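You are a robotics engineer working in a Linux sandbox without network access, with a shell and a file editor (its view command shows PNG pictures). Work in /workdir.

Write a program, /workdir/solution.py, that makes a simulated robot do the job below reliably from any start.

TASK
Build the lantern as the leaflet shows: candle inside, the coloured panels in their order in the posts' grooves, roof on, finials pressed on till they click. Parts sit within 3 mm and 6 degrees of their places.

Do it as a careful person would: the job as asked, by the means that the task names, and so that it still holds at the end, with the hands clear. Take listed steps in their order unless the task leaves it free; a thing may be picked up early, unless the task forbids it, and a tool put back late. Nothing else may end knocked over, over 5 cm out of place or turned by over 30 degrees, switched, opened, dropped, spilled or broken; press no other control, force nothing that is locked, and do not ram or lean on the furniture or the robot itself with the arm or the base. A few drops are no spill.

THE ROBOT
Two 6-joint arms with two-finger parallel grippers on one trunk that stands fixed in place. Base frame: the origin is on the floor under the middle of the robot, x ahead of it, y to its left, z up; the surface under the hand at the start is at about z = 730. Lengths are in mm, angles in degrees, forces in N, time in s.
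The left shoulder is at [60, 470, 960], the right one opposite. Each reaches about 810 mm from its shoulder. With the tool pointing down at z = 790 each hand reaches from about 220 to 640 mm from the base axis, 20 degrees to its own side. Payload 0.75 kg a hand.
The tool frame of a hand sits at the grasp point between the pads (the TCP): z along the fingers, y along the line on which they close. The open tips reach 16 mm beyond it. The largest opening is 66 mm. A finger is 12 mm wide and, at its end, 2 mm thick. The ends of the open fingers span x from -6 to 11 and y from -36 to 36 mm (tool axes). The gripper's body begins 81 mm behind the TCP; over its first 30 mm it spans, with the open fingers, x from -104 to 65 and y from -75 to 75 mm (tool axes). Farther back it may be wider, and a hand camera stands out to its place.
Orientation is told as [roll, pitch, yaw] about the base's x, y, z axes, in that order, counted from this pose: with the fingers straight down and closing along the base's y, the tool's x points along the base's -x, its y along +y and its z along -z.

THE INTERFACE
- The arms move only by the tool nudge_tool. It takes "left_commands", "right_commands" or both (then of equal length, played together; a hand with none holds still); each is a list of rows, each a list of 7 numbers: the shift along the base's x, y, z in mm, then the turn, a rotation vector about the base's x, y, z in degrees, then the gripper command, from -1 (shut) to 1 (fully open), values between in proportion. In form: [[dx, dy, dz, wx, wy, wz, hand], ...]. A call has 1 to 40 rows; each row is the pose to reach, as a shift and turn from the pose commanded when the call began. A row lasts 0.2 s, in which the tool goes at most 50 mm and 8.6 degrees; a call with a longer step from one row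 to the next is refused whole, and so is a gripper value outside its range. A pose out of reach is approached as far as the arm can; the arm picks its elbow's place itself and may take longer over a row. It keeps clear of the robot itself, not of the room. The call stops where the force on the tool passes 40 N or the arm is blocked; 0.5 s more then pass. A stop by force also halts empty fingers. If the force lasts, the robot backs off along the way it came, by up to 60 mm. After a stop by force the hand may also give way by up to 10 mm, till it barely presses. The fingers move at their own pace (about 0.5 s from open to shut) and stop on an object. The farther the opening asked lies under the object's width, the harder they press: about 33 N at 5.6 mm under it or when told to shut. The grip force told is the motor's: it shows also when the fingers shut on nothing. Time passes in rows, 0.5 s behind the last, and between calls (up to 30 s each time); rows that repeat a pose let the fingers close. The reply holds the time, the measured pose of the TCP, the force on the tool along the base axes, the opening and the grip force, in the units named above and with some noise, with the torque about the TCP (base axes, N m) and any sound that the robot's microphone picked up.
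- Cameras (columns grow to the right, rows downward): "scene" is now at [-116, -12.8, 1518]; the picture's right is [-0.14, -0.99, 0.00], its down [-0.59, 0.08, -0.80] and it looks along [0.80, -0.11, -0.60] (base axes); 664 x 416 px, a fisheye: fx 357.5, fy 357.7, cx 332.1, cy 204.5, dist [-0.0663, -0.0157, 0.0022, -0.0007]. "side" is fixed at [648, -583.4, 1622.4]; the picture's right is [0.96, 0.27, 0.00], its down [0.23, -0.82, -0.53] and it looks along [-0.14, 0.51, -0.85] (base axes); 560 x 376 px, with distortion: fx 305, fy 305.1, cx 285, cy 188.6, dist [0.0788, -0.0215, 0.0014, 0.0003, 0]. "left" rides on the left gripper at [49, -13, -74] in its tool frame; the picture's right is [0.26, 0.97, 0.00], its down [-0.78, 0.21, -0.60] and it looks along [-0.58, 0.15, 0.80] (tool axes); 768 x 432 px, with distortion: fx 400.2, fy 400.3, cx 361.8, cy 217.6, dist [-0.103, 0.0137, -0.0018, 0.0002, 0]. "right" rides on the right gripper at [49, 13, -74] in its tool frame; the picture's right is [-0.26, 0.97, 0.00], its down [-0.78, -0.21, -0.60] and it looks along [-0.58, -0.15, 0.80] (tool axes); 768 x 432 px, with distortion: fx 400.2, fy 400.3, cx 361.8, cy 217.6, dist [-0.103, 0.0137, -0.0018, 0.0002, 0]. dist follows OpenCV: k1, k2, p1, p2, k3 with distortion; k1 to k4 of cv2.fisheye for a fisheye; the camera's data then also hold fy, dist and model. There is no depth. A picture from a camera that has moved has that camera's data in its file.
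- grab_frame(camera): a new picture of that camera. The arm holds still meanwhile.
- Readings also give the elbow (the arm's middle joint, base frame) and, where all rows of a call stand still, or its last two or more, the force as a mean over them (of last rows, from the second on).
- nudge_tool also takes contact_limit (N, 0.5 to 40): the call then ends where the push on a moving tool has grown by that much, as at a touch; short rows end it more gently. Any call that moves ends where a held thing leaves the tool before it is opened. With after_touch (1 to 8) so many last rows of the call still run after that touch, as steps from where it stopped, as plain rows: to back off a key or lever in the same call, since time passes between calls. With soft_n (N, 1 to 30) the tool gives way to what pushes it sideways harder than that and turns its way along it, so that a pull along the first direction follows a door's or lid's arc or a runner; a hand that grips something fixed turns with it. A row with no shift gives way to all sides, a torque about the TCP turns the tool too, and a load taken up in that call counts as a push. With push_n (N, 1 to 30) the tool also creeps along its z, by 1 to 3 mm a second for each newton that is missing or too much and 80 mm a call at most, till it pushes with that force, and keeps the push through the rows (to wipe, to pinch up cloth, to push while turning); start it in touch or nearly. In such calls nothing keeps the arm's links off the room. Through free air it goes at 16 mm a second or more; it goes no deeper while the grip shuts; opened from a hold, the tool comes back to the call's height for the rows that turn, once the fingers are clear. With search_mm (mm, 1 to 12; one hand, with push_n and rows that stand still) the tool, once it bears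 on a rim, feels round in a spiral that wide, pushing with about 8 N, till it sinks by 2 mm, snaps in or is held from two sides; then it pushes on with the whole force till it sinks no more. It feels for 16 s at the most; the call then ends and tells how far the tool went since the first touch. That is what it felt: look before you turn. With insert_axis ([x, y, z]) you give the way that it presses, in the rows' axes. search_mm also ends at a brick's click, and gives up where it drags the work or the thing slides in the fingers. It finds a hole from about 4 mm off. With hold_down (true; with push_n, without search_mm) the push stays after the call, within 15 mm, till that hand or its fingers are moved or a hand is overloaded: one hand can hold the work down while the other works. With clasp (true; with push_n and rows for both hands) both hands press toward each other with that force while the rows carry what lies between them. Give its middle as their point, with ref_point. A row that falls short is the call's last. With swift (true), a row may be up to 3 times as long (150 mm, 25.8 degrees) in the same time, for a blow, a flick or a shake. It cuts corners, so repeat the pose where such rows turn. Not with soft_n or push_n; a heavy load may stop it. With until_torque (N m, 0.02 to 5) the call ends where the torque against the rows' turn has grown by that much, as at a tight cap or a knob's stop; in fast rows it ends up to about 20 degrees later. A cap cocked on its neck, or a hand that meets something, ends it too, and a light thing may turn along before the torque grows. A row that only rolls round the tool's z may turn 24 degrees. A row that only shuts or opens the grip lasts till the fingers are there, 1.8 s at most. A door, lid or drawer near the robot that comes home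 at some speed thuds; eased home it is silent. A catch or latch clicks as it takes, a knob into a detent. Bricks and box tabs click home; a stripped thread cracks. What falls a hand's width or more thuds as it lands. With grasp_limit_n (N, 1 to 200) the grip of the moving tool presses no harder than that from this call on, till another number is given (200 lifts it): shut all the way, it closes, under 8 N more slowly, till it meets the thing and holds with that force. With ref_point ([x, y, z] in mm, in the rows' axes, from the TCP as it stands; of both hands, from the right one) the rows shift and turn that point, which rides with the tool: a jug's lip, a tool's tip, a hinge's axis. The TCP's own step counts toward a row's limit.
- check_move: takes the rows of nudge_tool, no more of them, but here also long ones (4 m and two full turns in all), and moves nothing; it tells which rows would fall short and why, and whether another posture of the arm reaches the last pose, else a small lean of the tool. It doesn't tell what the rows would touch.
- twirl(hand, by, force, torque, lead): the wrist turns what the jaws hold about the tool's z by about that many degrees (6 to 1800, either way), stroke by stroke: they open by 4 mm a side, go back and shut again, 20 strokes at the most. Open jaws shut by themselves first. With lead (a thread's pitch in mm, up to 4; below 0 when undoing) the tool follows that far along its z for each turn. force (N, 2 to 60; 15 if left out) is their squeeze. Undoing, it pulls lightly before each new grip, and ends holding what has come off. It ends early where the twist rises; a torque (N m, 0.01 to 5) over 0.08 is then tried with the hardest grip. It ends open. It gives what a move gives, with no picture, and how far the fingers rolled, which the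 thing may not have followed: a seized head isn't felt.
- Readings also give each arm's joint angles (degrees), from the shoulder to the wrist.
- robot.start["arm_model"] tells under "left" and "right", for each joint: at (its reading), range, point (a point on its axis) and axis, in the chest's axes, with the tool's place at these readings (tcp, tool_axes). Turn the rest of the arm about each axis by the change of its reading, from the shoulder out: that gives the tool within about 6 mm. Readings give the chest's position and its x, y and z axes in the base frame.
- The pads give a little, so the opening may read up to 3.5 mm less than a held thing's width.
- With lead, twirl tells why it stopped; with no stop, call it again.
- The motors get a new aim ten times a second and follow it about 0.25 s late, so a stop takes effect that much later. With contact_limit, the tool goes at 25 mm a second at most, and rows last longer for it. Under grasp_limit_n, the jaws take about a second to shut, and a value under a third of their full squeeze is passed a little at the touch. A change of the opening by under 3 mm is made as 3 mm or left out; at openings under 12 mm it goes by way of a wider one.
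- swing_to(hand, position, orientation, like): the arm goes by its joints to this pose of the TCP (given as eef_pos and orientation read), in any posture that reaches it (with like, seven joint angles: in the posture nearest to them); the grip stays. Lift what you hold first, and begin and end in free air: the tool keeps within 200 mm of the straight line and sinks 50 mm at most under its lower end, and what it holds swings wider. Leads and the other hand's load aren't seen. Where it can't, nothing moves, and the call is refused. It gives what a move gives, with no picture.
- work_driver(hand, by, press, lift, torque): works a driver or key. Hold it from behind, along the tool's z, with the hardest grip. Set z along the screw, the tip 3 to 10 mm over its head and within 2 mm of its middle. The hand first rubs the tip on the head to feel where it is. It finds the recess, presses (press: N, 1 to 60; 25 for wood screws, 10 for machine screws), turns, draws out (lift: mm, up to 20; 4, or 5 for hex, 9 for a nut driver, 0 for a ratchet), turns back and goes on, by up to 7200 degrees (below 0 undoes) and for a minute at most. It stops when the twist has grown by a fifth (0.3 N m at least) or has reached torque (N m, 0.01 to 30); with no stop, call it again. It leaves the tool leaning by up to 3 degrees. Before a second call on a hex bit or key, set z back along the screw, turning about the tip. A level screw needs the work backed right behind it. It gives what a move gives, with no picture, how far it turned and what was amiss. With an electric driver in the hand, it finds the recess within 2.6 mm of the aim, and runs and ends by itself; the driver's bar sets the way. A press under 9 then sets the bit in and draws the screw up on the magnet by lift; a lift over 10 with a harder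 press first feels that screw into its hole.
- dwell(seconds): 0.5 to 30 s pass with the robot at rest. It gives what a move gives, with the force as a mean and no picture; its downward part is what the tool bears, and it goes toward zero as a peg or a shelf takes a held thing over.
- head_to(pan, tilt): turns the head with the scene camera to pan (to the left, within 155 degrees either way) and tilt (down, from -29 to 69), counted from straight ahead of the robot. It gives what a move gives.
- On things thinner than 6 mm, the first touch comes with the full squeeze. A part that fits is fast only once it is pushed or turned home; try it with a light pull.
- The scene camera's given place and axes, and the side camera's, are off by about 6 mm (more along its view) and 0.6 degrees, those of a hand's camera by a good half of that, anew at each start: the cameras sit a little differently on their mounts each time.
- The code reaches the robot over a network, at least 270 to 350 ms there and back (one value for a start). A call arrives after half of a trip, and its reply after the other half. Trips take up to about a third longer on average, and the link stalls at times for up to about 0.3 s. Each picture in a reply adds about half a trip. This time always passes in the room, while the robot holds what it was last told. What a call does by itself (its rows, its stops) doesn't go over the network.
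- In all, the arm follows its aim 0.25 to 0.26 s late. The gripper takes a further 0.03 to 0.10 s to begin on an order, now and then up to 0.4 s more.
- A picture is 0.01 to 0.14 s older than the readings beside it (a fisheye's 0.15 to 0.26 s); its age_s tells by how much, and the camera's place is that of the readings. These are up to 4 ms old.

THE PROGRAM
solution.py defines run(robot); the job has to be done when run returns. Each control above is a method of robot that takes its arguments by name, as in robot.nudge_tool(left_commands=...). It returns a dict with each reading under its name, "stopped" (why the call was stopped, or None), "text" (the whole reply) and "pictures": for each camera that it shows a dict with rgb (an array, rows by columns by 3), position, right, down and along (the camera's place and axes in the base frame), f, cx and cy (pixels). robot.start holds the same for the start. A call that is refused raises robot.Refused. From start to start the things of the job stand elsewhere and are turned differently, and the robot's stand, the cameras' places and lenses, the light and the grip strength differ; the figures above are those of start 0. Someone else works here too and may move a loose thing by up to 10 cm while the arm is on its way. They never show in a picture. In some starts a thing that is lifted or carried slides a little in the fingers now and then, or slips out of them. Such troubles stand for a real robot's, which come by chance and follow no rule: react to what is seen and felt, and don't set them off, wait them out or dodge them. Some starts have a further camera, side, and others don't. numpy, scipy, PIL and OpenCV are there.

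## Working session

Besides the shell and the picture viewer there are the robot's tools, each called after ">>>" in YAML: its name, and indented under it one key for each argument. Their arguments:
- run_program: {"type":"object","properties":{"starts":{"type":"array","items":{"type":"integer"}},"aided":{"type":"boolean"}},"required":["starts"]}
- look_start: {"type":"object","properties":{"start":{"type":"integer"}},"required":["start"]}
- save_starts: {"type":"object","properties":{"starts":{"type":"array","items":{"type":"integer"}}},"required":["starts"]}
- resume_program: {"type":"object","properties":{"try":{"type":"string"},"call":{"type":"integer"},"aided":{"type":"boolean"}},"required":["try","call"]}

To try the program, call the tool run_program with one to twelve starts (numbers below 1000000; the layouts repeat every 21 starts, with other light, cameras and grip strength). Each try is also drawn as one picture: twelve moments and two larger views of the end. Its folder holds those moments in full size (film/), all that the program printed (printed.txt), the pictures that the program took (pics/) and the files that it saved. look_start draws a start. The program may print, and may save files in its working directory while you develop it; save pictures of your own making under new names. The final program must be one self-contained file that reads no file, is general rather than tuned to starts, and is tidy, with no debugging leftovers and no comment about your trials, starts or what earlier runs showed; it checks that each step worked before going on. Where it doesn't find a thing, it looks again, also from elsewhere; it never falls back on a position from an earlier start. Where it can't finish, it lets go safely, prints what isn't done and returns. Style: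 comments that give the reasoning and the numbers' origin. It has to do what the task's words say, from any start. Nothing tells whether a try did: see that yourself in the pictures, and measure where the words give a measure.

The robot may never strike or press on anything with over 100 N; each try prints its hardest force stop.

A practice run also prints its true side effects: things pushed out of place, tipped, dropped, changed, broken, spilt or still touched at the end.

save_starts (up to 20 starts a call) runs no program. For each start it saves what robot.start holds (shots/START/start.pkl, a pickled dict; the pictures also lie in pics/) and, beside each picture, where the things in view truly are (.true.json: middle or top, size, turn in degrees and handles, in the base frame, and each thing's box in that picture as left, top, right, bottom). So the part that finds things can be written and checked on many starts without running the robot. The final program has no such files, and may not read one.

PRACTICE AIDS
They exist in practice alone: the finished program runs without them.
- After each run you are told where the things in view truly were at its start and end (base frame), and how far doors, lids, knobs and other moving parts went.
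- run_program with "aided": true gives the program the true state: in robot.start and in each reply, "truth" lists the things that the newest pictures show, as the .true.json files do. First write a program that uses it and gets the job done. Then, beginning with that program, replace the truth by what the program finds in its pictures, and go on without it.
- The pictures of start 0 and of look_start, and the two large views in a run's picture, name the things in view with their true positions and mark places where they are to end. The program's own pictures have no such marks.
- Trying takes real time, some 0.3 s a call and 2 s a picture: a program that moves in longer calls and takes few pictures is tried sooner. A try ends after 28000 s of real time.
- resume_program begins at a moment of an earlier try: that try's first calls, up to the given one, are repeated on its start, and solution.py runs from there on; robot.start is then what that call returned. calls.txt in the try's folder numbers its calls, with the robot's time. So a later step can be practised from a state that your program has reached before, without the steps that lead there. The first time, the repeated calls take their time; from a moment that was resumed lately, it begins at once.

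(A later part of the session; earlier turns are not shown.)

```bash
cd /workdir; cat src/p4_belief.py
```

```text
# ---------------------------------------------------------------------------
# What is believed about arms, cameras and parts: one Kalman filter over all
# their errors, so that every picture of a part also calibrates the arm.
# ---------------------------------------------------------------------------

class Belief:
    def __init__(self):
        self.x, self.P = np.zeros(0), np.zeros((0, 0))

    def add(self, sigmas):
        """New unknowns with these standard deviations; returns their numbers."""
        slots = len(self.x) + np.arange(len(sigmas))
        self.x, self.P = np.pad(self.x, (0, len(slots))), np.pad(self.P, (0, len(slots)))
        self.fade(slots, 0, sigmas)
        return slots

    def fade(self, slots, keep, sigmas):
        """Keep a share of what is known about the slots, and add fresh doubt."""
        self.x[slots] *= keep
        self.P[slots] *= keep
        self.P[:, slots] *= keep
        self.P[slots, slots] += np.square(sigmas)

    def relative(self, a, b):
        """The pose of frame b in frame a, its Jacobian over the unknowns, and its covariance."""
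        T, J = inv(a.world()) @ b.world(), np.zeros((6, len(self.x)))
        for i in set(a.chain()) | set(b.chain()):
            self.x[i] += 1e-3
            J[:, i] = untwist(inv(T) @ inv(a.world()) @ b.world()) * 1e3
            self.x[i] -= 1e-3
        return T, J, J @ self.P @ J.T + 1e-6 * np.eye(6)

    def update(self, J, spread, correction, information):
        """Take in a fit that moved a relative pose by correction."""
        PJ = self.P @ J.T
        self.x += PJ @ np.linalg.solve(spread, correction)
        self.P -= PJ @ np.linalg.solve(np.eye(6) + information @ spread, information) @ PJ.T
        self.P = (self.P + self.P.T) / 2


class Frame:
    """A pose on a parent frame (None: the robot's base frame), with an unknown error."""

    def __init__(self, belief, parent=None, nominal=None, sigmas=(0,) * 6):
        self.belief, self.parent = belief, parent
        self.nominal = np.eye(4) if nominal is None else nominal
        self.slots = belief.add(sigmas)

    def local(self):
        return self.nominal @ twist(self.belief.x[self.slots])

    def world(self):
        return self.parent.world() @ self.local() if self.parent else self.local()

    def chain(self):
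        return [*self.slots, *(self.parent.chain() if self.parent else ())]

    def put(self, parent, local, sigmas, about=np.eye(4)):
        """Start afresh from this pose on this parent."""
        self.parent, self.nominal = parent, local
        self.belief.fade(self.slots, 0, np.zeros(6))
        self.doubt(sigmas, about)

    def doubt(self, sigmas, about=np.eye(4)):
        """Allow for shifts along and turns about the axes of a pose in this frame."""
        R = about[:3, :3]
        A = np.block([[R, np.cross(about[:3, 3], R.T).T * DEG], [0 * R, R]]) * sigmas
        self.belief.P[np.ix_(self.slots, self.slots)] += A @ A.T

    def spin(self, angle):
        """Turn the frame about its own z, and keep what is known of its errors."""
        belief, slots, R = self.belief, self.slots, turn(z=angle)
        A = block_diag(R[:3, :3], R[:3, :3])
        belief.x[slots] = belief.x[slots] @ A
        belief.P[:, slots] = belief.P[:, slots] @ A
        belief.P[slots] = A.T @ belief.P[slots]
        self.nominal = self.nominal @ R


SEATED = np.array([0.6, 0.6, 0.3, 1.3, 1.3, 2])   # the play of a part in its seat, as standard deviations


class Part(Frame):
    def __init__(self, belief, name, kind, shape):
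        super().__init__(belief)
        self.name, self.kind, self.shape = name, kind, shape
        self.lost = True
        self.searches = 0     # how often it has been sought
        self.guessed = True   # whether its turn is; that of a post doesn't show from afar

    def known(self):
        """Whether its place is known, and that of the part it sits on."""
        return not (self.lost or isinstance(self.parent, Part) and self.parent.lost)

    def at(self, x=0, y=0, z=0):
        return apply(self.world(), (x, y, z))

    def jostle(self):
        """A touch may have moved it in its seat, though never far from there."""
        self.belief.fade(self.slots, 0.85, np.sqrt(1 - 0.85 ** 2) * SEATED)


# ---------------------------------------------------------------------------
# The arms
# ---------------------------------------------------------------------------

# Half the dead band that friction gives each joint, from slow sweeps to and fro.
# Taken a fifth too small, since too much makes corrections overshoot.
PLAY = np.array([0.14, 0.95, 0.2, 0.04, 0.1, 0.12])
# How the true pose differs from the one read: the joints' zeros, their flex under the
# hand's weight, a fixed rest, and a rest that wanders as the arm moves.
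ZEROS, FLEX = (1.5, 1.5, 1.5, 4, 2, 3), (0, 0.3, 0.3, 0.5, 0.5, 0)
FIXED, WANDER = (3, 3, 3, 0.7, 0.7, 0.7), np.array([0.7, 0.7, 0.7, 0.2, 0.2, 0.2])
MOUNT = 3, 3, 3.5, 0.35, 0.35, 0.35   # a hand camera on its gripper, as the task gives it
OPEN = 66


class Arm(Frame):
    def __init__(self, rig, side):
        super().__init__(rig.belief, sigmas=(*ZEROS, *FLEX, *FIXED, *WANDER))
        self.rig, self.side, self.sign = rig, side, 1 if side == "left" else -1
        self.q = None
        self.refresh()
        self.aim = self.q.copy()    # the joint angles last commanded
        self.lag = np.zeros(6)      # where each joint stands in its dead band
        self.sag = np.zeros(6)      # how far, beyond that, it hangs off its command in free air
        self.grip = 1.0
        self.camera = Frame(rig.belief, self, inv(self.read) @ View(rig.reply["pictures"][side]).told, MOUNT)
        self.mounted = False        # whether the camera's place has been measured against the fingers

    def refresh(self, read=None):
        reply, before = self.rig.reply, self.q
        R = Rotation.from_euler("xyz", reply[self.side + "_orientation"], degrees=True).as_matrix()
        self.read = pose(R, reply[self.side + "_eef_pos"]) @ DOWN if read is None else read
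        self.opening, self.force = reply[self.side + "_opening"], np.array(reply[self.side + "_contact_force"])
        self.q = inverse(self.read, self.sign)
        self.levers = jacobian(self.q, self.sign)[2] / 10
        if before is not None:
            keep = np.exp(-norm(self.q - before) / 30)
            self.belief.fade(self.slots[18:], keep, WANDER * np.sqrt(1 - keep ** 2))

    def truly(self, q, levers):
        x = self.belief.x[self.slots]
        return moved(forward(q + x[:6] + x[6:12] * levers, self.sign)[0], x[12:18] + x[18:])

    def local(self):
        return self.truly(self.q, self.levers)

    def to_read(self, goal):
        """The pose that will be read when the tool truly is at goal."""
        T = goal
        for _ in range(4):
            q = inverse(T, self.sign)
            T = forward(q, self.sign)[0] @ inv(self.truly(q, jacobian(q, self.sign)[2] / 10)) @ goal
        return T

    def command(self):
        return forward(self.aim, self.sign)[0]

    def send(self, aims):
        """Command these poses in turn, in rows that keep under the limits of 50 mm and 8.6 degrees."""
        poses = [self.command()]
        for T in aims:
            last = poses[-1]
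            d = offset(last, T)
            n = int(max(norm(d[:3]) / 45, norm(d[3:]) / 8)) + 1
            poses += [moved(last, d * (k + 1) / n) for k in range(n)]
        for k in range(0, len(poses) - 1, 40):
            rows = [[*map(float, offset(poses[k], T)), self.grip] for T in poses[k + 1:k + 41]]
            self.rig.call("nudge_tool", **{self.side + "_commands": rows})
            self.aim = inverse(poses[k + len(rows)], self.sign)
            if self.rig.reply["stopped"]:
                self.aim, self.lag = self.q.copy(), np.zeros(6)
                # Fingers that only leaned on a thing are also stopped when it leaves them; they go on.
                harmless = "left the tool" in self.rig.reply["stopped"] and not self.rig.borne(self)
                return harmless and self.send(poses[np.argmin([norm(offset(self.read, T)) for T in poses]):])
        return True

    def hang(self):
        """Note the sag, while nothing holds the hand up."""
        self.sag = self.aim - self.q - self.lag

    def drive(self, path, touching=False):
        """Go through these joint angles, one a row, each joint's command leading by its dead band.

        While the hand touches something, the sag last seen in free air is used."""
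        if not touching:
            self.hang()
        lag, aims = self.lag, []
        for k, (a, b) in enumerate(zip([self.q] + path, path)):
            lag = np.clip(lag + (b - a) / 0.1 * PLAY, -PLAY, PLAY)
            aims += [a + self.sag + lag] * (k == 0) + [b + self.sag + lag]
        if not self.send([forward(q, self.sign)[0] for q in aims]):
            raise Trouble(f"the {self.side} arm was stopped ({self.rig.reply['stopped']})")
        self.lag = lag

    def follow(self, goal, speed=10, touching=False):
        """Go straight to this true pose, speed mm a row."""
        self.drive([inverse(T, self.sign) for T in tween(self.read, self.to_read(goal), speed)], touching)

    def step(self, d):
        """Shift and turn the command by d, and keep track of the dead bands."""
        q, aim = self.q, self.aim
        if self.send(tween(self.command(), moved(self.command(), d), 5)):
            went = self.q - q
            lag = np.clip(self.lag + self.aim - aim - went, -PLAY, PLAY)
            self.lag = np.where(np.abs(went) > 0.25, np.sign(went) * PLAY, lag)

    def correct(self, error, point=None, slack=0.6):
        """One step that moves a point riding with the tool by error, a few mm or degrees.

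        Turns come in jumps of half a degree, so the tool is only turned when it is off by slack."""
        J, at_point = jacobian(self.q, self.sign), jacobian(self.q, self.sign, point)
        for axes in 3, 6:
            d = np.zeros(6)
            for _ in range(150):
                push = self.lag + np.linalg.solve(J, d)
                rest = error - at_point @ (push - np.clip(push, -PLAY, PLAY))
                d[:axes] += 0.5 * rest[:axes]
            if norm(rest[3:]) < slack and norm(rest[:3]) < 0.3:
                break
        self.step(d)

    def settle(self, goal, within=1.0, slack=0.8, tip=np.eye(4), tries=5):
        """Correct by the readings till the frame tip of the tool is at goal."""
        for _ in range(tries):
            error = offset(self.world() @ tip, goal)
            if norm(error[:3]) < within and norm(error[3:]) < slack:
                return True
            self.correct(error, (self.read @ tip)[:3, 3], slack)
        return False

    def open(self, width):
        self.grip = float(np.clip(2 * width / OPEN - 1, -1, 1))
        self.send([self.command()] * 2)


def tween(A, B, speed):
    """Poses on the straight way after A up to B, about speed mm apart."""
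    d = offset(A, B)
    n = int(max(norm(d[:3]), 4 * norm(d[3:])) / speed) + 1
    return [moved(A, d * (k + 1) / n) for k in range(n)]
```

```bash
cd /workdir; cat src/p5_rig.py
```

```text
# ---------------------------------------------------------------------------
# The robot with what it knows: looking, and getting about without touching
# ---------------------------------------------------------------------------

TABLE = 730
LOW = TABLE + 22   # trays and racks reach about this high; they are not mapped, but kept above
FAR, SIDE = 660, 620   # the work lies within these; beyond stand walls and the leaflet, which leans back
DECK_FRONT, DECK_TOP = 168, 840   # the slab that carries the arms
DECK = Shape(50).box((-400, DECK_FRONT), (-600, 600), (700, DECK_TOP), PLAIN)


class Rig:
    def __init__(self, robot):
        self.robot, self.reply, self.belief = robot, robot.start, Belief()
        self.left, self.right = self.arms = [Arm(self, "left"), Arm(self, "right")]
        self.head = Frame(self.belief, sigmas=(4, 4, 7, 0.4, 0.4, 0.4))   # the scene camera, as the task gives it
        self.parts = []
        self.whole = Frame(self.belief)   # a part with all that sits on it, taken as one thing
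        # Where a part may stand, 4 mm apart. The first overview cuts this down to the table.
        self.spots = np.array(list(itertools.product(range(DECK_FRONT, FAR, 4), range(-SIDE, SIDE, 4), [0.0])))
        self.surveyed = False
        self.clicks = 0   # catches heard to take, less those heard to let go

    def call(self, control, **arguments):
        self.reply = getattr(self.robot, control)(**arguments)
        heard = str(self.reply.get("heard"))
        self.clicks += heard.count("snap") + heard.count("click") - heard.count("pop")
        for arm in self.arms:
            arm.refresh()

    def other(self, arm):
        return self.right if arm is self.left else self.left

    def borne(self, frame):
        """The parts in this hand, or on this part."""
        return [part for part in self.parts if part.parent is frame]

    def bodies(self, but=()):
        """Shapes and frames of both hands and of all parts whose places are known."""
        hands = [(hand_shape(round(arm.opening)), arm) for arm in self.arms]
        return [(s, f) for s, f in hands + [(p.shape, p) for p in self.parts if p.known()] if f not in but]

    def whole_shape(self, part):
        shape = Shape(3)
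        for piece in [part] + self.borne(part):
            shape.add(piece.shape, inv(part.world()) @ piece.world())
        return shape

    # -- looking

    def picture(self, arm):
        view = View(self.robot.grab_frame(camera=arm.side)["pictures"][arm.side])
        arm.refresh(view.told @ inv(arm.camera.nominal))   # it may have crept since the last reading
        view.camera = arm.camera
        if not arm.mounted and arm.opening > OPEN - 3:
            self.cover(view, arm)
            arm.mounted = self.measure(view, arm, finger_edges(arm.opening), 0.5)
        return view

    def overview(self, pan=0):
        self.call("head_to", pan=pan, tilt=46)
        view = View(self.robot.grab_frame(camera="scene")["pictures"]["scene"])
        view.camera, self.head.nominal = self.head, view.told
        return view

    def cover(self, view, *frames):
        """Tell the view what may hide these frames' shapes."""
        eye = inv(view.camera.world())
        view.cover = [(s, eye @ f.world()) for s, f in self.bodies(frames)] + [(DECK, eye)]

    def measure(self, view, frame, shape, least):
        """Fit a shape in the picture and learn from it, if at least this share of its edges is found."""
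        if len(view.edges(shape, inv(view.camera.world()) @ frame.world())[0]) < 20:
            return None
        expected, J, spread = self.belief.relative(view.camera, frame)
        T, information, found, surprise = match(view, shape, expected, spread)
        if found < least or surprise > 5:
            return False
        self.belief.update(J, spread, untwist(inv(expected) @ T), information)
        return True

    def see(self, view, part, least=0.5):
        """Measure a part: True if it is there, False if not, None if it is out of sight.

        A strip of the base is easy to mistake, the lantern as a whole is not; so that is fitted
        first. Its parts have play, so it tells the base's place only to a millimetre."""
        seen = None
        if self.borne(part):
            self.whole.put(part, np.eye(4), (1, 1, 0.5, 0.5, 0.5, 0.7))
            self.cover(view, part, *self.borne(part))
            if not (seen := self.measure(view, self.whole, self.whole_shape(part), least)):
                return seen
        self.cover(view, part)
        alone = self.measure(view, part, part.shape, least)
        return seen or alone

    def seek(self, views, part, wider, about=np.eye(4)):
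        """The same over several pictures. A part that fits in none is sought again with more doubt."""
        seen = {self.see(view, part) for view in views} - {None}
        if seen == {False}:
            before = self.belief.P.copy()
            part.doubt(wider, about)
            seen = {self.see(view, part, least=0.6) for view in views} - {None}
            if True not in seen:
                self.belief.P = before
        return max(seen, default=None)

    def face(self, arm, points, distance, lean, liking, subjects=()):
        """Bring the open hand to a place from which the points are in plain sight.

        liking(yaw) ranks the directions; distance and lean are kept as well as may be."""
        points = np.atleast_2d(points)
        eye, room = arm.camera.local()[:3, 3], Room(self, arm, OPEN)
        # The ray that passes between the fingertips, where the picture is widest.
        ray = unit((-0.47, -eye[1] / 100, 0.88))
        cover = [(s, inv(f.world())) for s, f in self.bodies([arm, *subjects])] + [(DECK, np.eye(4))]
        options = itertools.product(range(-180, 180, 15), range(-10, 55, 10), range(distance, distance + 161, 40))
        best = np.inf, None
        for cost, yaw, tip, far in sorted((liking(y) + abs(t - lean) / 30 + (f - distance) / 80, y, t, f) for y, t, f in options):
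            if cost > best[0]:
                break
            T = hand_pose((0, 0, 0), yaw, tip)
            T = shift(*points.mean(0) - apply(T, eye + far * ray)) @ T
            if reachable(T, arm.sign, 12) and room.left(T) > 25:
                cost += 4 * np.any([s.hides(apply(W @ T, eye), apply(W, points)) for s, W in cover], 0).mean()
                if cost < best[0] and route(room, arm, T)[0] > 0.8:
                    best = cost, T
        if best[1] is None:
            raise Trouble(f"the {arm.side} hand has no place to look from")
        self.travel(arm, best[1], OPEN)

    # -- getting about

    def travel(self, arm, goal, opening=None):
        """Go to a pose in free air, and have the fingers this far open there."""
        if opening and opening < arm.opening - 3:
            arm.open(opening)
        room = Room(self, arm, arm.opening)
        while (left := room.left(arm.world())) < 8:   # fingers that are still among the parts rise straight out
            up = shift(z=20) @ arm.world()
            if room.left(up) < left - 2 or not reachable(up, arm.sign):
                break
            arm.follow(up, 5, touching=True)
        ease, path = route(room, arm, goal)
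        if ease < 0.4:
            raise Trouble(f"the {arm.side} hand has no free way")
        first, last = arm.q - inverse(arm.world(), arm.sign), inverse(arm.to_read(goal), arm.sign) - path[-1]
        arm.drive([q + first + (last - first) * (k + 1) / len(path) for k, q in enumerate(path)])
        if opening and opening > arm.opening + 3:
            arm.open(opening)

    def rest(self, *arms):
        for arm in arms:
            if norm(arm.world()[:3, 3] - rest_pose(arm)[:3, 3]) > 30:
                self.travel(arm, rest_pose(arm))


def rest_pose(arm):
    """Beside the work and above all parts, out of the head camera's way."""
    return hand_pose((305, 420 * arm.sign, 1030), -10 * arm.sign)


def raised(T, height, sign):
    """T lifted to this height at least, and drawn toward the shoulder as far as its reach demands."""
    T = shift(z=max(0, height - T[2, 3])) @ T
    w = wrist(T) - shoulder(sign)
    most = np.sqrt(max(REACH ** 2 - w[2] ** 2, 0))
    return shift(*unit(w[:2]) * min(0, most - norm(w[:2]))) @ T


def route(room, arm, goal):
    """The simplest roomy way, or else the least tight: its share of the room wanted, and its joint angles."""
    start, outward = arm.world(), shift(y=130 * arm.sign)
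    ends = [(T[:3, 3], room.left(T)) for T in (start, goal)]
    detours = [], [outward @ start], [outward @ goal], [outward @ start, outward @ goal], [rest_pose(arm)]
    best = -np.inf, None
    for via, height in itertools.product(detours, (0, 860, 920, 980, 1040, 1100)):
        stops = [start] + [raised(T, height, arm.sign) for T in [start] + via + [goal]] + [goal]
        path, ease = joint_path([inverse(T, arm.sign) for T in stops], arm.sign), 1
        for q in path:
            T = forward(q, arm.sign)[0]
            # On its way the arm trails by a centimetre or two; near the ends there may be less room.
            wanted = np.clip(min(left - 3 + 0.15 * norm(T[:3, 3] - p) for p, left in ends), 2, 25)
            leaning = min(JOINT_LOW[1], arm.q[1]) - q[1]
            ease = min(ease, room.left(T) / wanted, 2 - leaning / 3)
            if ease < best[0]:
                break
        if ease == 1:
            return ease, path
        if ease > best[0] + 0.04:
            best = ease, path
    return best


def joint_path(stops, sign):
    """Joint angles through the stops, in steps of 30 mm or 6 degrees at most."""
    path = []
    for a, b in zip(stops, stops[1:]):
        d = offset(forward(a, sign)[0], forward(b, sign)[0])
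        n = int(np.ceil(max(norm(d[:3]) / 30, norm(d[3:]) / 6, np.abs(b - a).max() / 7) - 1e-3))
        path += [a + (b - a) * (k + 1) / n for k in range(n)]
    return path or stops[-1:]


class Room:
    """Tells how far a hand, with what it holds, would be from everything else."""

    def __init__(self, rig, arm, opening, ignore=(), hands=True):
        held = rig.borne(arm)
        self.own = [(hand_shape(round(opening)), np.eye(4))] + [(p.shape, p.local()) for p in held if p not in ignore]
        others = rig.bodies([arm, *held, *ignore] + ([] if hands else rig.arms))
        self.cloud = np.vstack([np.zeros((0, 3))] + [apply(f.world(), s.cloud()) for s, f in others])
        self.wrist = wrist(rig.other(arm).world()) if hands else np.full(3, np.inf)

    def left(self, T, floor=LOW):
        room = min(norm(wrist(T) - self.wrist) - 140, SIDE - abs(wrist(T)[1]))
        for shape, local in self.own:
            x, y, z = apply(T @ local, shape.corners).T
            room = min(room, shape.distance(apply(inv(T @ local), self.cloud)), z.min() - floor + 10,
                       np.maximum(x - DECK_FRONT, z - DECK_TOP - 20).min(), (FAR + (z - TABLE) / 2 - x).min(),
                       SIDE - np.abs(y).max())
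        return room
```

```bash
cd /workdir; cat src/p6_skills.py
```

```text
# ---------------------------------------------------------------------------
# Taking a part and setting it in
# ---------------------------------------------------------------------------

PADS = shift(2, 0, 10)   # the fingers' faces part toward their roots, so they grip 7 mm from their ends
STANDOFF = 45            # a grasp begins, and a release ends, this far back along the fingers
NUDGED = 1, 1, 0, 0, 0, 0.7   # how far the base may slide and turn at a touch
ROUND, SQUARE, FLAT = range(0, 360, 15), range(0, 360, 90), (0, 180)


class Kind:
    """How a kind of part is handled.

    width: between the pads. spots: where the pads may lie, the best first. yaws: the hand's turns there.
    feet: the points that go in first. entry: how high above its seat they meet their guides.
    slack: their play there, to each side. clear: how high the part must be to pass everything."""

    def __init__(self, width, spots, yaws, feet=((0, 0, 0),), entry=0, slack=0, clear=0, opening=None):
        self.width, self.spots, self.yaws, self.feet = width, spots, yaws, np.array(feet, float)
        self.entry, self.slack, self.clear = entry, slack, max(entry, clear)
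        self.opening = opening or min(width + 22, OPEN)


# The base is pinched between its middle hole and one side.
BASE = Kind(53, [(0, y, 20) for y in (-40.4, 40.4)] + [(x, 0, 20) for x in (-40.4, 40.4)], SQUARE)
HOLDER = Kind(48, [(0, 0, 26.5)], ROUND, entry=14.2, slack=1.5)
CANDLE = Kind(38, [(0, 0, 17)], ROUND, entry=7.4, slack=1.2)   # 2.3 mm in the holder, which may be 1 mm off
POST = Kind(18, [(0, 0, z) for z in (80, 95, 65, 50)], SQUARE, [(0, 0, -TENON)], TENON, 0.7)
PANEL = Kind(4, [(0, 0, 97), (0, 0, 105)], FLAT, [(-PANEL_HALF, 0, 0), (PANEL_HALF, 0, 0)], POST_TOP, 1, PIN_TOP)
ROOF = Kind(22, [(0, 0, 54.5)], ROUND, [(x, y, 0) for x, y in square(PITCH)], PIN_TOP - POST_TOP, 2.5)
FINIAL = Kind(17, [(0, 0, 13)], ROUND, entry=PIN_TOP - POST_TOP - ROOF_PLATE, slack=1.6)
# A finial slides in the grip before it clicks, so it is pressed by both fingertips astride its point.
ASTRIDE = Kind(9, [(0, 0, 33)], ROUND, opening=9)


class Seat:
    """Where a part of this name belongs.

    ideal is its pose on the base; turns about its own axis leave it the same. The parts in the seats
    below guide it. They have play: place() follows their feet, mouth() their upper ends."""

    def __init__(self, name, base, ideal, turns, below=(), place=None, mouth=None):
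        self.name, self.base, self.ideal, self.turns, self.below = name, base, ideal, turns, below
        self.place = place or (lambda: base.world() @ ideal)
        self.mouth, self.part = mouth or self.place, None

    def guides(self):
        return [self.base] + [seat.part for seat in self.below]

    def survey(self, rig, views):
        """Measure the guides. The base slides at 4 N, so it may have been pushed a centimetre or two."""
        seen = [rig.seek(views, self.base, (8, 8, 0.3, 0, 0, 4))]
        seen += [rig.seek(views, guide, 1.5 * SEATED) for guide in self.guides()[1:]]
        if seen[0] is False and not any(seen):
            raise Missing(self.base)

    def spin(self, part):
        T = inv(self.place()) @ part.world()
        return min(self.turns, key=lambda spin: norm(untwist(turn(z=-spin) @ T)[3:]))

    def error(self, part):
        """How far the part's middle is beside and above its place, and by what angle the part is off."""
        middle = part.shape.middle()
        T = inv(self.place() @ turn(z=self.spin(part))) @ part.world()
        off = apply(T, middle) - middle
        return norm(off[:2]), off[2], tilt(T) if self.turns == ROUND else norm(untwist(T)[3:])

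    def holds(self, part):
        """The task allows 3 mm and 6 degrees. Only the candle's seat has so much play: another part
        that is all the way down, and not wholly beside its guides, is held closer than a picture tells."""
        aside, above, angle = self.error(part)
        return aside < (2 if part.kind is CANDLE else 4.5) and abs(above) < 2.7 and angle < 5.5

    def fill(self, part):
        part.put(self.base, self.ideal @ turn(z=self.spin(part)), SEATED)
        self.part = part


def strain(T, sign):
    """How awkward a pose is: near the end of reach, with the wrist nearly straight or much twisted."""
    q = inverse(T, sign)
    return (max(0, norm(wrist(T) - shoulder(sign)) - 560) / 30 + max(0, 35 - q[4]) / 15
            + (q[3] / 90) ** 2 + (q[5] / 150) ** 2)


def crowding(room, T):
    """A cost for lack of room round the hand at T and on its way there."""
    left = min(room.left(T @ shift(z=-back), floor=TABLE) for back in (0, STANDOFF / 2, STANDOFF))
    return np.inf if left < 1.5 else max(0, 15 - left) / 10


def plan_grasp(rig, part, kind, place, turns):
    """The cost, the arm, the hand's pose on the part and the part's turn at place that suit both ends best."""
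    source, options = part.world(), []
    for (rank, spot), yaw, lean in itertools.product(enumerate(kind.spots), kind.yaws, range(0, 61, 5)):
        grasp = hand_pose(spot, yaw, lean) @ inv(PADS)
        take = source @ grasp
        # The pads must close level, and toward the part's axis.
        if abs(take[2, 1]) < 0.2 and abs(grasp[:2, 1] @ (-spot[1], spot[0])) < 1:
            options += [(lean / 25 + rank / 8 + strain(take, arm.sign), arm, grasp) for arm in rig.arms
                        if reachable(take, arm.sign) and reachable(shift(z=20) @ take, arm.sign)]
    rooms = {arm: Room(rig, arm, kind.opening, [part], hands=False) for arm in rig.arms}
    best = np.inf, None, None, None
    for cost, arm, grasp in sorted(options, key=lambda o: o[0]):
        if cost > best[0]:
            break
        puts = [(cost + strain(shift(z=kind.clear) @ put, arm.sign), spin, put)
                for spin in turns for put in [place @ turn(z=spin) @ grasp]]
        tight = functools.cache(lambda: crowding(rooms[arm], source @ grasp))
        for total, spin, put in sorted(puts, key=lambda p: p[0]):
            if (total < best[0] and all(reachable(shift(z=up) @ put, arm.sign) for up in (0, kind.clear + 15))
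                    and total + tight() < best[0]):
                best = min(best, (total + tight() + crowding(rooms[arm], put), arm, grasp, spin), key=lambda b: b[0])
    return best


def reach(rig, arm, part, grasp, opening):
    """Bring the hand to grasp on the part, with a last look on the way."""
    rig.travel(arm, part.world() @ grasp @ shift(z=-STANDOFF), opening)
    part.doubt((1.5, 1.5, 0.3, 0.3, 0.3, 0.5))
    if rig.seek([rig.picture(arm)], part, (3, 3, 2, 1, 1, 2)) is False:
        raise Missing(part)
    for back, within in (STANDOFF - 10, 2), (12, 1.5), (0, 0.9):
        goal = part.world() @ grasp @ shift(z=-back)
        arm.follow(goal, 8)
        arm.settle(goal, within)


def grip(rig, arm, part, grasp):
    reach(rig, arm, part, grasp, part.kind.opening)
    local = inv(arm.world()) @ part.world()
    arm.open(0)
    # The pads turn the part's faces onto theirs and centre it.
    local = PADS @ turn(*np.cross((local @ grasp)[:3, 1], (0, 1, 0)) / DEG) @ inv(PADS) @ local
    local = shift(y=-(local @ grasp @ PADS)[1, 3]) @ local
    part.put(arm, local, (1.5, 0.5, 1.5, 1, 1.5, 0.5), inv(local) @ PADS)
    check_grip(arm, part)


def check_grip(arm, part):
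    # The pads give, so the opening reads up to 3.5 mm under the width.
    if not max(part.kind.width - 3.7, 1) < arm.opening < part.kind.width + 4:
        raise Missing(part)


def let_go(arm, part, parent=None, fall=0):
    """Open the fingers and draw them back; the part is then expected so much lower."""
    arm.follow(arm.world(), touching=True)   # takes the load off, so that the hand doesn't jump
    rest = shift(z=-fall) @ part.world()
    part.put(parent, inv(parent.world()) @ rest if parent else rest, (1, 1, 1.5 + fall / 3, 1.5, 1.5, 1.5))
    arm.open(part.kind.opening - 4)
    arm.follow(arm.world() @ shift(z=-STANDOFF), 6, touching=True)


def press(rig, finial):
    """Push a finial down till it is heard to click, or the robot stops at its 40 N."""
    _, arm, grasp, _ = plan_grasp(rig, finial, ASTRIDE, finial.world(), [0])
    if not arm:
        raise Trouble("no hand can press the finial")
    rig.rest(rig.other(arm))
    reach(rig, arm, finial, grasp, ASTRIDE.opening)
    free, clicks, spot = arm.command(), rig.clicks, (finial.world() @ grasp @ PADS)[:3, 3]
    for _ in range(25):
        off = spot - (arm.world() @ PADS)[:3, 3]
        if rig.clicks > clicks or off[2] > 12 or norm(off[:2]) > 5:
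            break   # done, or the fingers are not on it
        # The arm gives about a millimetre for each newton, and not straight up. The loose posts would
        # lean with it, so the fingers are steered back over the pin at each step.
        if not arm.send([shift(*0.6 * off[:2], -4) @ arm.command()]):
            break
    if not rig.reply["stopped"]:
        arm.send(tween(arm.command(), free, 6))
    arm.follow(shift(z=STANDOFF) @ arm.world(), 6, touching=True)


class Fitting:
    """One hand sets the part that it holds into its seat, while the other one watches."""

    def __init__(self, rig, arm, part, seat, spin):
        self.rig, self.arm, self.part, self.seat, self.spin = rig, arm, part, seat, spin
        self.kind, self.observer = part.kind, rig.other(arm)
        self.target, self.source = seat.mouth, part.world()
        # A turn is worth mending when it takes up half of the feet's play.
        self.angle = min(1.2, 0.45 * self.kind.slack / (norm(self.kind.feet[0, :2]) + 1) / DEG)

    def held(self):
        return self.part.parent is self.arm

    def goal(self, up=0):
        return shift(z=up) @ self.target() @ turn(z=self.spin)

    def tool(self, up):
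        return self.goal(up) @ inv(self.part.local())

    def feet(self):
        """How far each foot is from its place in the seat."""
        return apply(self.part.world(), self.kind.feet) - apply(self.goal(), self.kind.feet)

    def height(self):
        return self.feet()[:, 2].max()

    def aside(self):
        return norm(self.feet()[:, :2], axis=1).max()

    def watch(self, marks, across=None):
        """Bring the free hand, on its own side, to where it sees these points, if may be across this heading."""
        sign = self.observer.sign

        def liking(yaw):
            wish = abs(yaw + 50 * sign) / 60 if across is None else 3 * abs(np.cos((yaw - across) * DEG))
            return wish + max(0, abs(yaw + 85 * sign) - 55) / 5

        self.rig.face(self.observer, marks, 230, 25, liking, [self.part, self.seat.base])

    def watch_mouth(self, across=None):
        self.watch(np.vstack([apply(self.goal(self.kind.entry + up), self.kind.feet + aside)
                              for up in (3, 15) for aside in 6 * circle(4)]), across)

    def watch_pane(self):
        """Edge on, or behind its neighbour, a panel shows too little to be steered or judged."""
        self.watch(apply(self.goal(), [(x, 0, z) for x in (-30, 0, 30) for z in (10, 50, 90)]), heading(self.goal()[:3, 0]))

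    def look(self, touched=False):
        """Measure the part against its guides. It may have slid along the pads or turned on them."""
        rig, part, pads = self.rig, self.part, inv(self.part.local()) @ PADS
        check_grip(self.arm, part)
        part.doubt(np.array((0.5, 0.1, 0.5, 0.3, 0.5, 0.1)) * (3 if touched else 1), pads)
        if touched:
            self.seat.base.doubt(NUDGED)
            for guide in self.seat.guides()[1:]:
                guide.jostle()
        # A hand sees its own panel only edge on.
        views = [rig.picture(arm) for arm in (self.observer, self.arm)[:1 if self.kind is PANEL else 2]]
        self.seat.survey(rig, views)
        if not any(rig.seek(views, part, k * np.array((5, 0.5, 5, 2, 6, 1)), pads) for k in (1, 2)):
            raise Trouble(f"the {part.name} is not seen in the fingers")

    def steer(self, down, line=None):
        """One step onto the upright line through the seat, or another pose, and down. Tells how far down it got."""
        error, before = offset(self.part.world(), self.goal() if line is None else line), self.height()
        error[2] = -down
        self.arm.correct(error, (self.arm.read @ self.part.local())[:3, 3], self.angle)
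        went = before - self.height()
        if went > 0.7 * down > 0:
            self.arm.hang()
        return went

    def aim(self, up):
        """Steer till the feet are over their places, at this height."""
        for _ in range(12):
            above = self.height() - up
            if self.aside() < 0.55 * self.kind.slack and above < 1:
                break
            self.steer(np.clip(above, -1, max(1.5, above / 2)))

    def lift(self):
        """Straight up, out of the rack or the lantern, in steps, since the arm strays on a long move."""
        start = self.part.world()
        rise = max(self.kind.clear + 10 - self.feet()[:, 2].min(), 5) if self.aside() < 60 else 32
        for _ in range(20):
            if rise > 3:
                rise += self.steer(-min(rise, 12), start)
        check_grip(self.arm, self.part)

    def put_back(self):
        """Return the part to where it stood."""
        tool = self.source @ inv(self.part.local())
        self.rig.travel(self.arm, shift(z=30) @ tool)
        for up in 15, 2:
            self.arm.follow(shift(z=up) @ tool, 4)
            self.arm.settle(shift(z=up) @ tool)
        let_go(self.arm, self.part)

    def hover(self):
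        """Come to 4 mm above everything, always from above, so that the joints' friction is known."""
        up = self.kind.clear
        self.arm.follow(self.tool(up + 10), 5)
        self.arm.settle(self.goal(up + 10), 1.5, tip=self.part.local())
        self.arm.follow(self.tool(up + 4), 3)
        self.look()

    def rub(self):
        """Spirals on the rim, each centred anew, since the soft wrist lets the tenon drift."""
        for radius in 2, 3, 3, 4:
            if self.height() < self.kind.entry - 2.5:
                break
            centre = shift(*-self.feet()[0, :2], -0.5) @ self.arm.command()
            self.arm.send([shift(*radius * (1 - k / 20) * circle(8)[k % 8]) @ centre for k in range(21)])

    def peck(self, level):
        """Aim, go down till the feet are past this height or the hand leans on them with a few newtons, and tell which."""
        self.aim(level + 2.5)
        unspent = 0
        while unspent < 4 and self.height() > level - 4:
            unspent += 3 - min(self.steer(3), 3)
        if self.kind is POST:
            self.rub()
        self.look(touched=level == self.kind.entry)
        return self.height() < level - 2 and self.aside() < 4

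    def enter(self):
        """Get the feet into their guides; those of a panel have to pass between the pins first."""
        kind, self.target = self.kind, self.seat.mouth
        self.rig.travel(self.arm, self.tool(kind.clear + 20))
        self.watch_mouth()
        for _ in range(8):
            self.look(touched=True)
            self.hover()
            if kind.slack <= 1:   # a picture tells little along its line of sight; one across it mends that
                self.watch_mouth(across=heading(self.observer.world()[:3, 0]))
                self.look()
            if all(self.peck(level) for level in sorted({kind.clear, kind.entry}, reverse=True)):
                return
            self.lift()
        raise Trouble(f"the {self.part.name} did not go in")

    def slide(self, level):
        """Down the seat's own line to this height; following a post that gives way would push it over."""
        self.target, looked, unspent = self.seat.place, self.height(), 0
        while self.height() > level and unspent < 10:
            stride = np.clip(self.height() / 3, 3, 9)
            stalled = self.steer(stride) < 0.35 * stride
            if stalled or looked - self.height() > 25:
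                self.look(touched=True)
                looked = self.height()
            unspent += stalled * stride
        if self.height() > max(level, self.kind.entry / 2):
            raise Trouble(f"the {self.part.name} sticks")

    def lower(self):
        """Take the part down and let it go. That is done too if it sticks more than half way in:
        pulling would take its guides along, while unloaded it slides home or can be taken anew."""
        if self.kind is PANEL:
            self.slide(self.kind.entry - 25)
            self.watch_pane()
            self.look()
            self.slide(9)   # it slides the rest by itself; a push near the posts' feet would tilt them far
        else:
            self.slide(4)
            if self.kind in (HOLDER, CANDLE):   # these have play, and are to stand in the middle
                self.look()
                self.aim(1)
            elif self.height() <= 4:
                self.steer(self.height() + 2)
        let_go(self.arm, self.part, self.seat.base, max(self.height(), 0))
        self.seat.base.doubt(NUDGED)

    def sits(self, arm):
        """Whether this hand's camera shows the part in its seat; None if it doesn't show the part."""
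        views = [self.rig.picture(arm)]
        self.seat.survey(self.rig, views)
        return self.seat.holds(self.part) if self.rig.seek(views, self.part, np.full(6, 3)) else None

    def check(self):
        """Whether the part sits right, with a second look from close by before that is denied."""
        if self.sits(self.observer):
            return True
        self.rig.rest(self.observer)
        # The first look may have been mistaken, so the seat is kept within the doubt.
        self.part.doubt(2 + np.abs(untwist(inv(self.part.world()) @ self.goal())) / 2)
        self.rig.face(self.arm, self.part.at(*self.part.shape.middle()), 220, 15,
                      lambda yaw: abs(yaw + 45 * self.arm.sign) / 30, [self.part])
        if (sits := self.sits(self.arm)) is None:
            raise Missing(self.part)
        return sits
```

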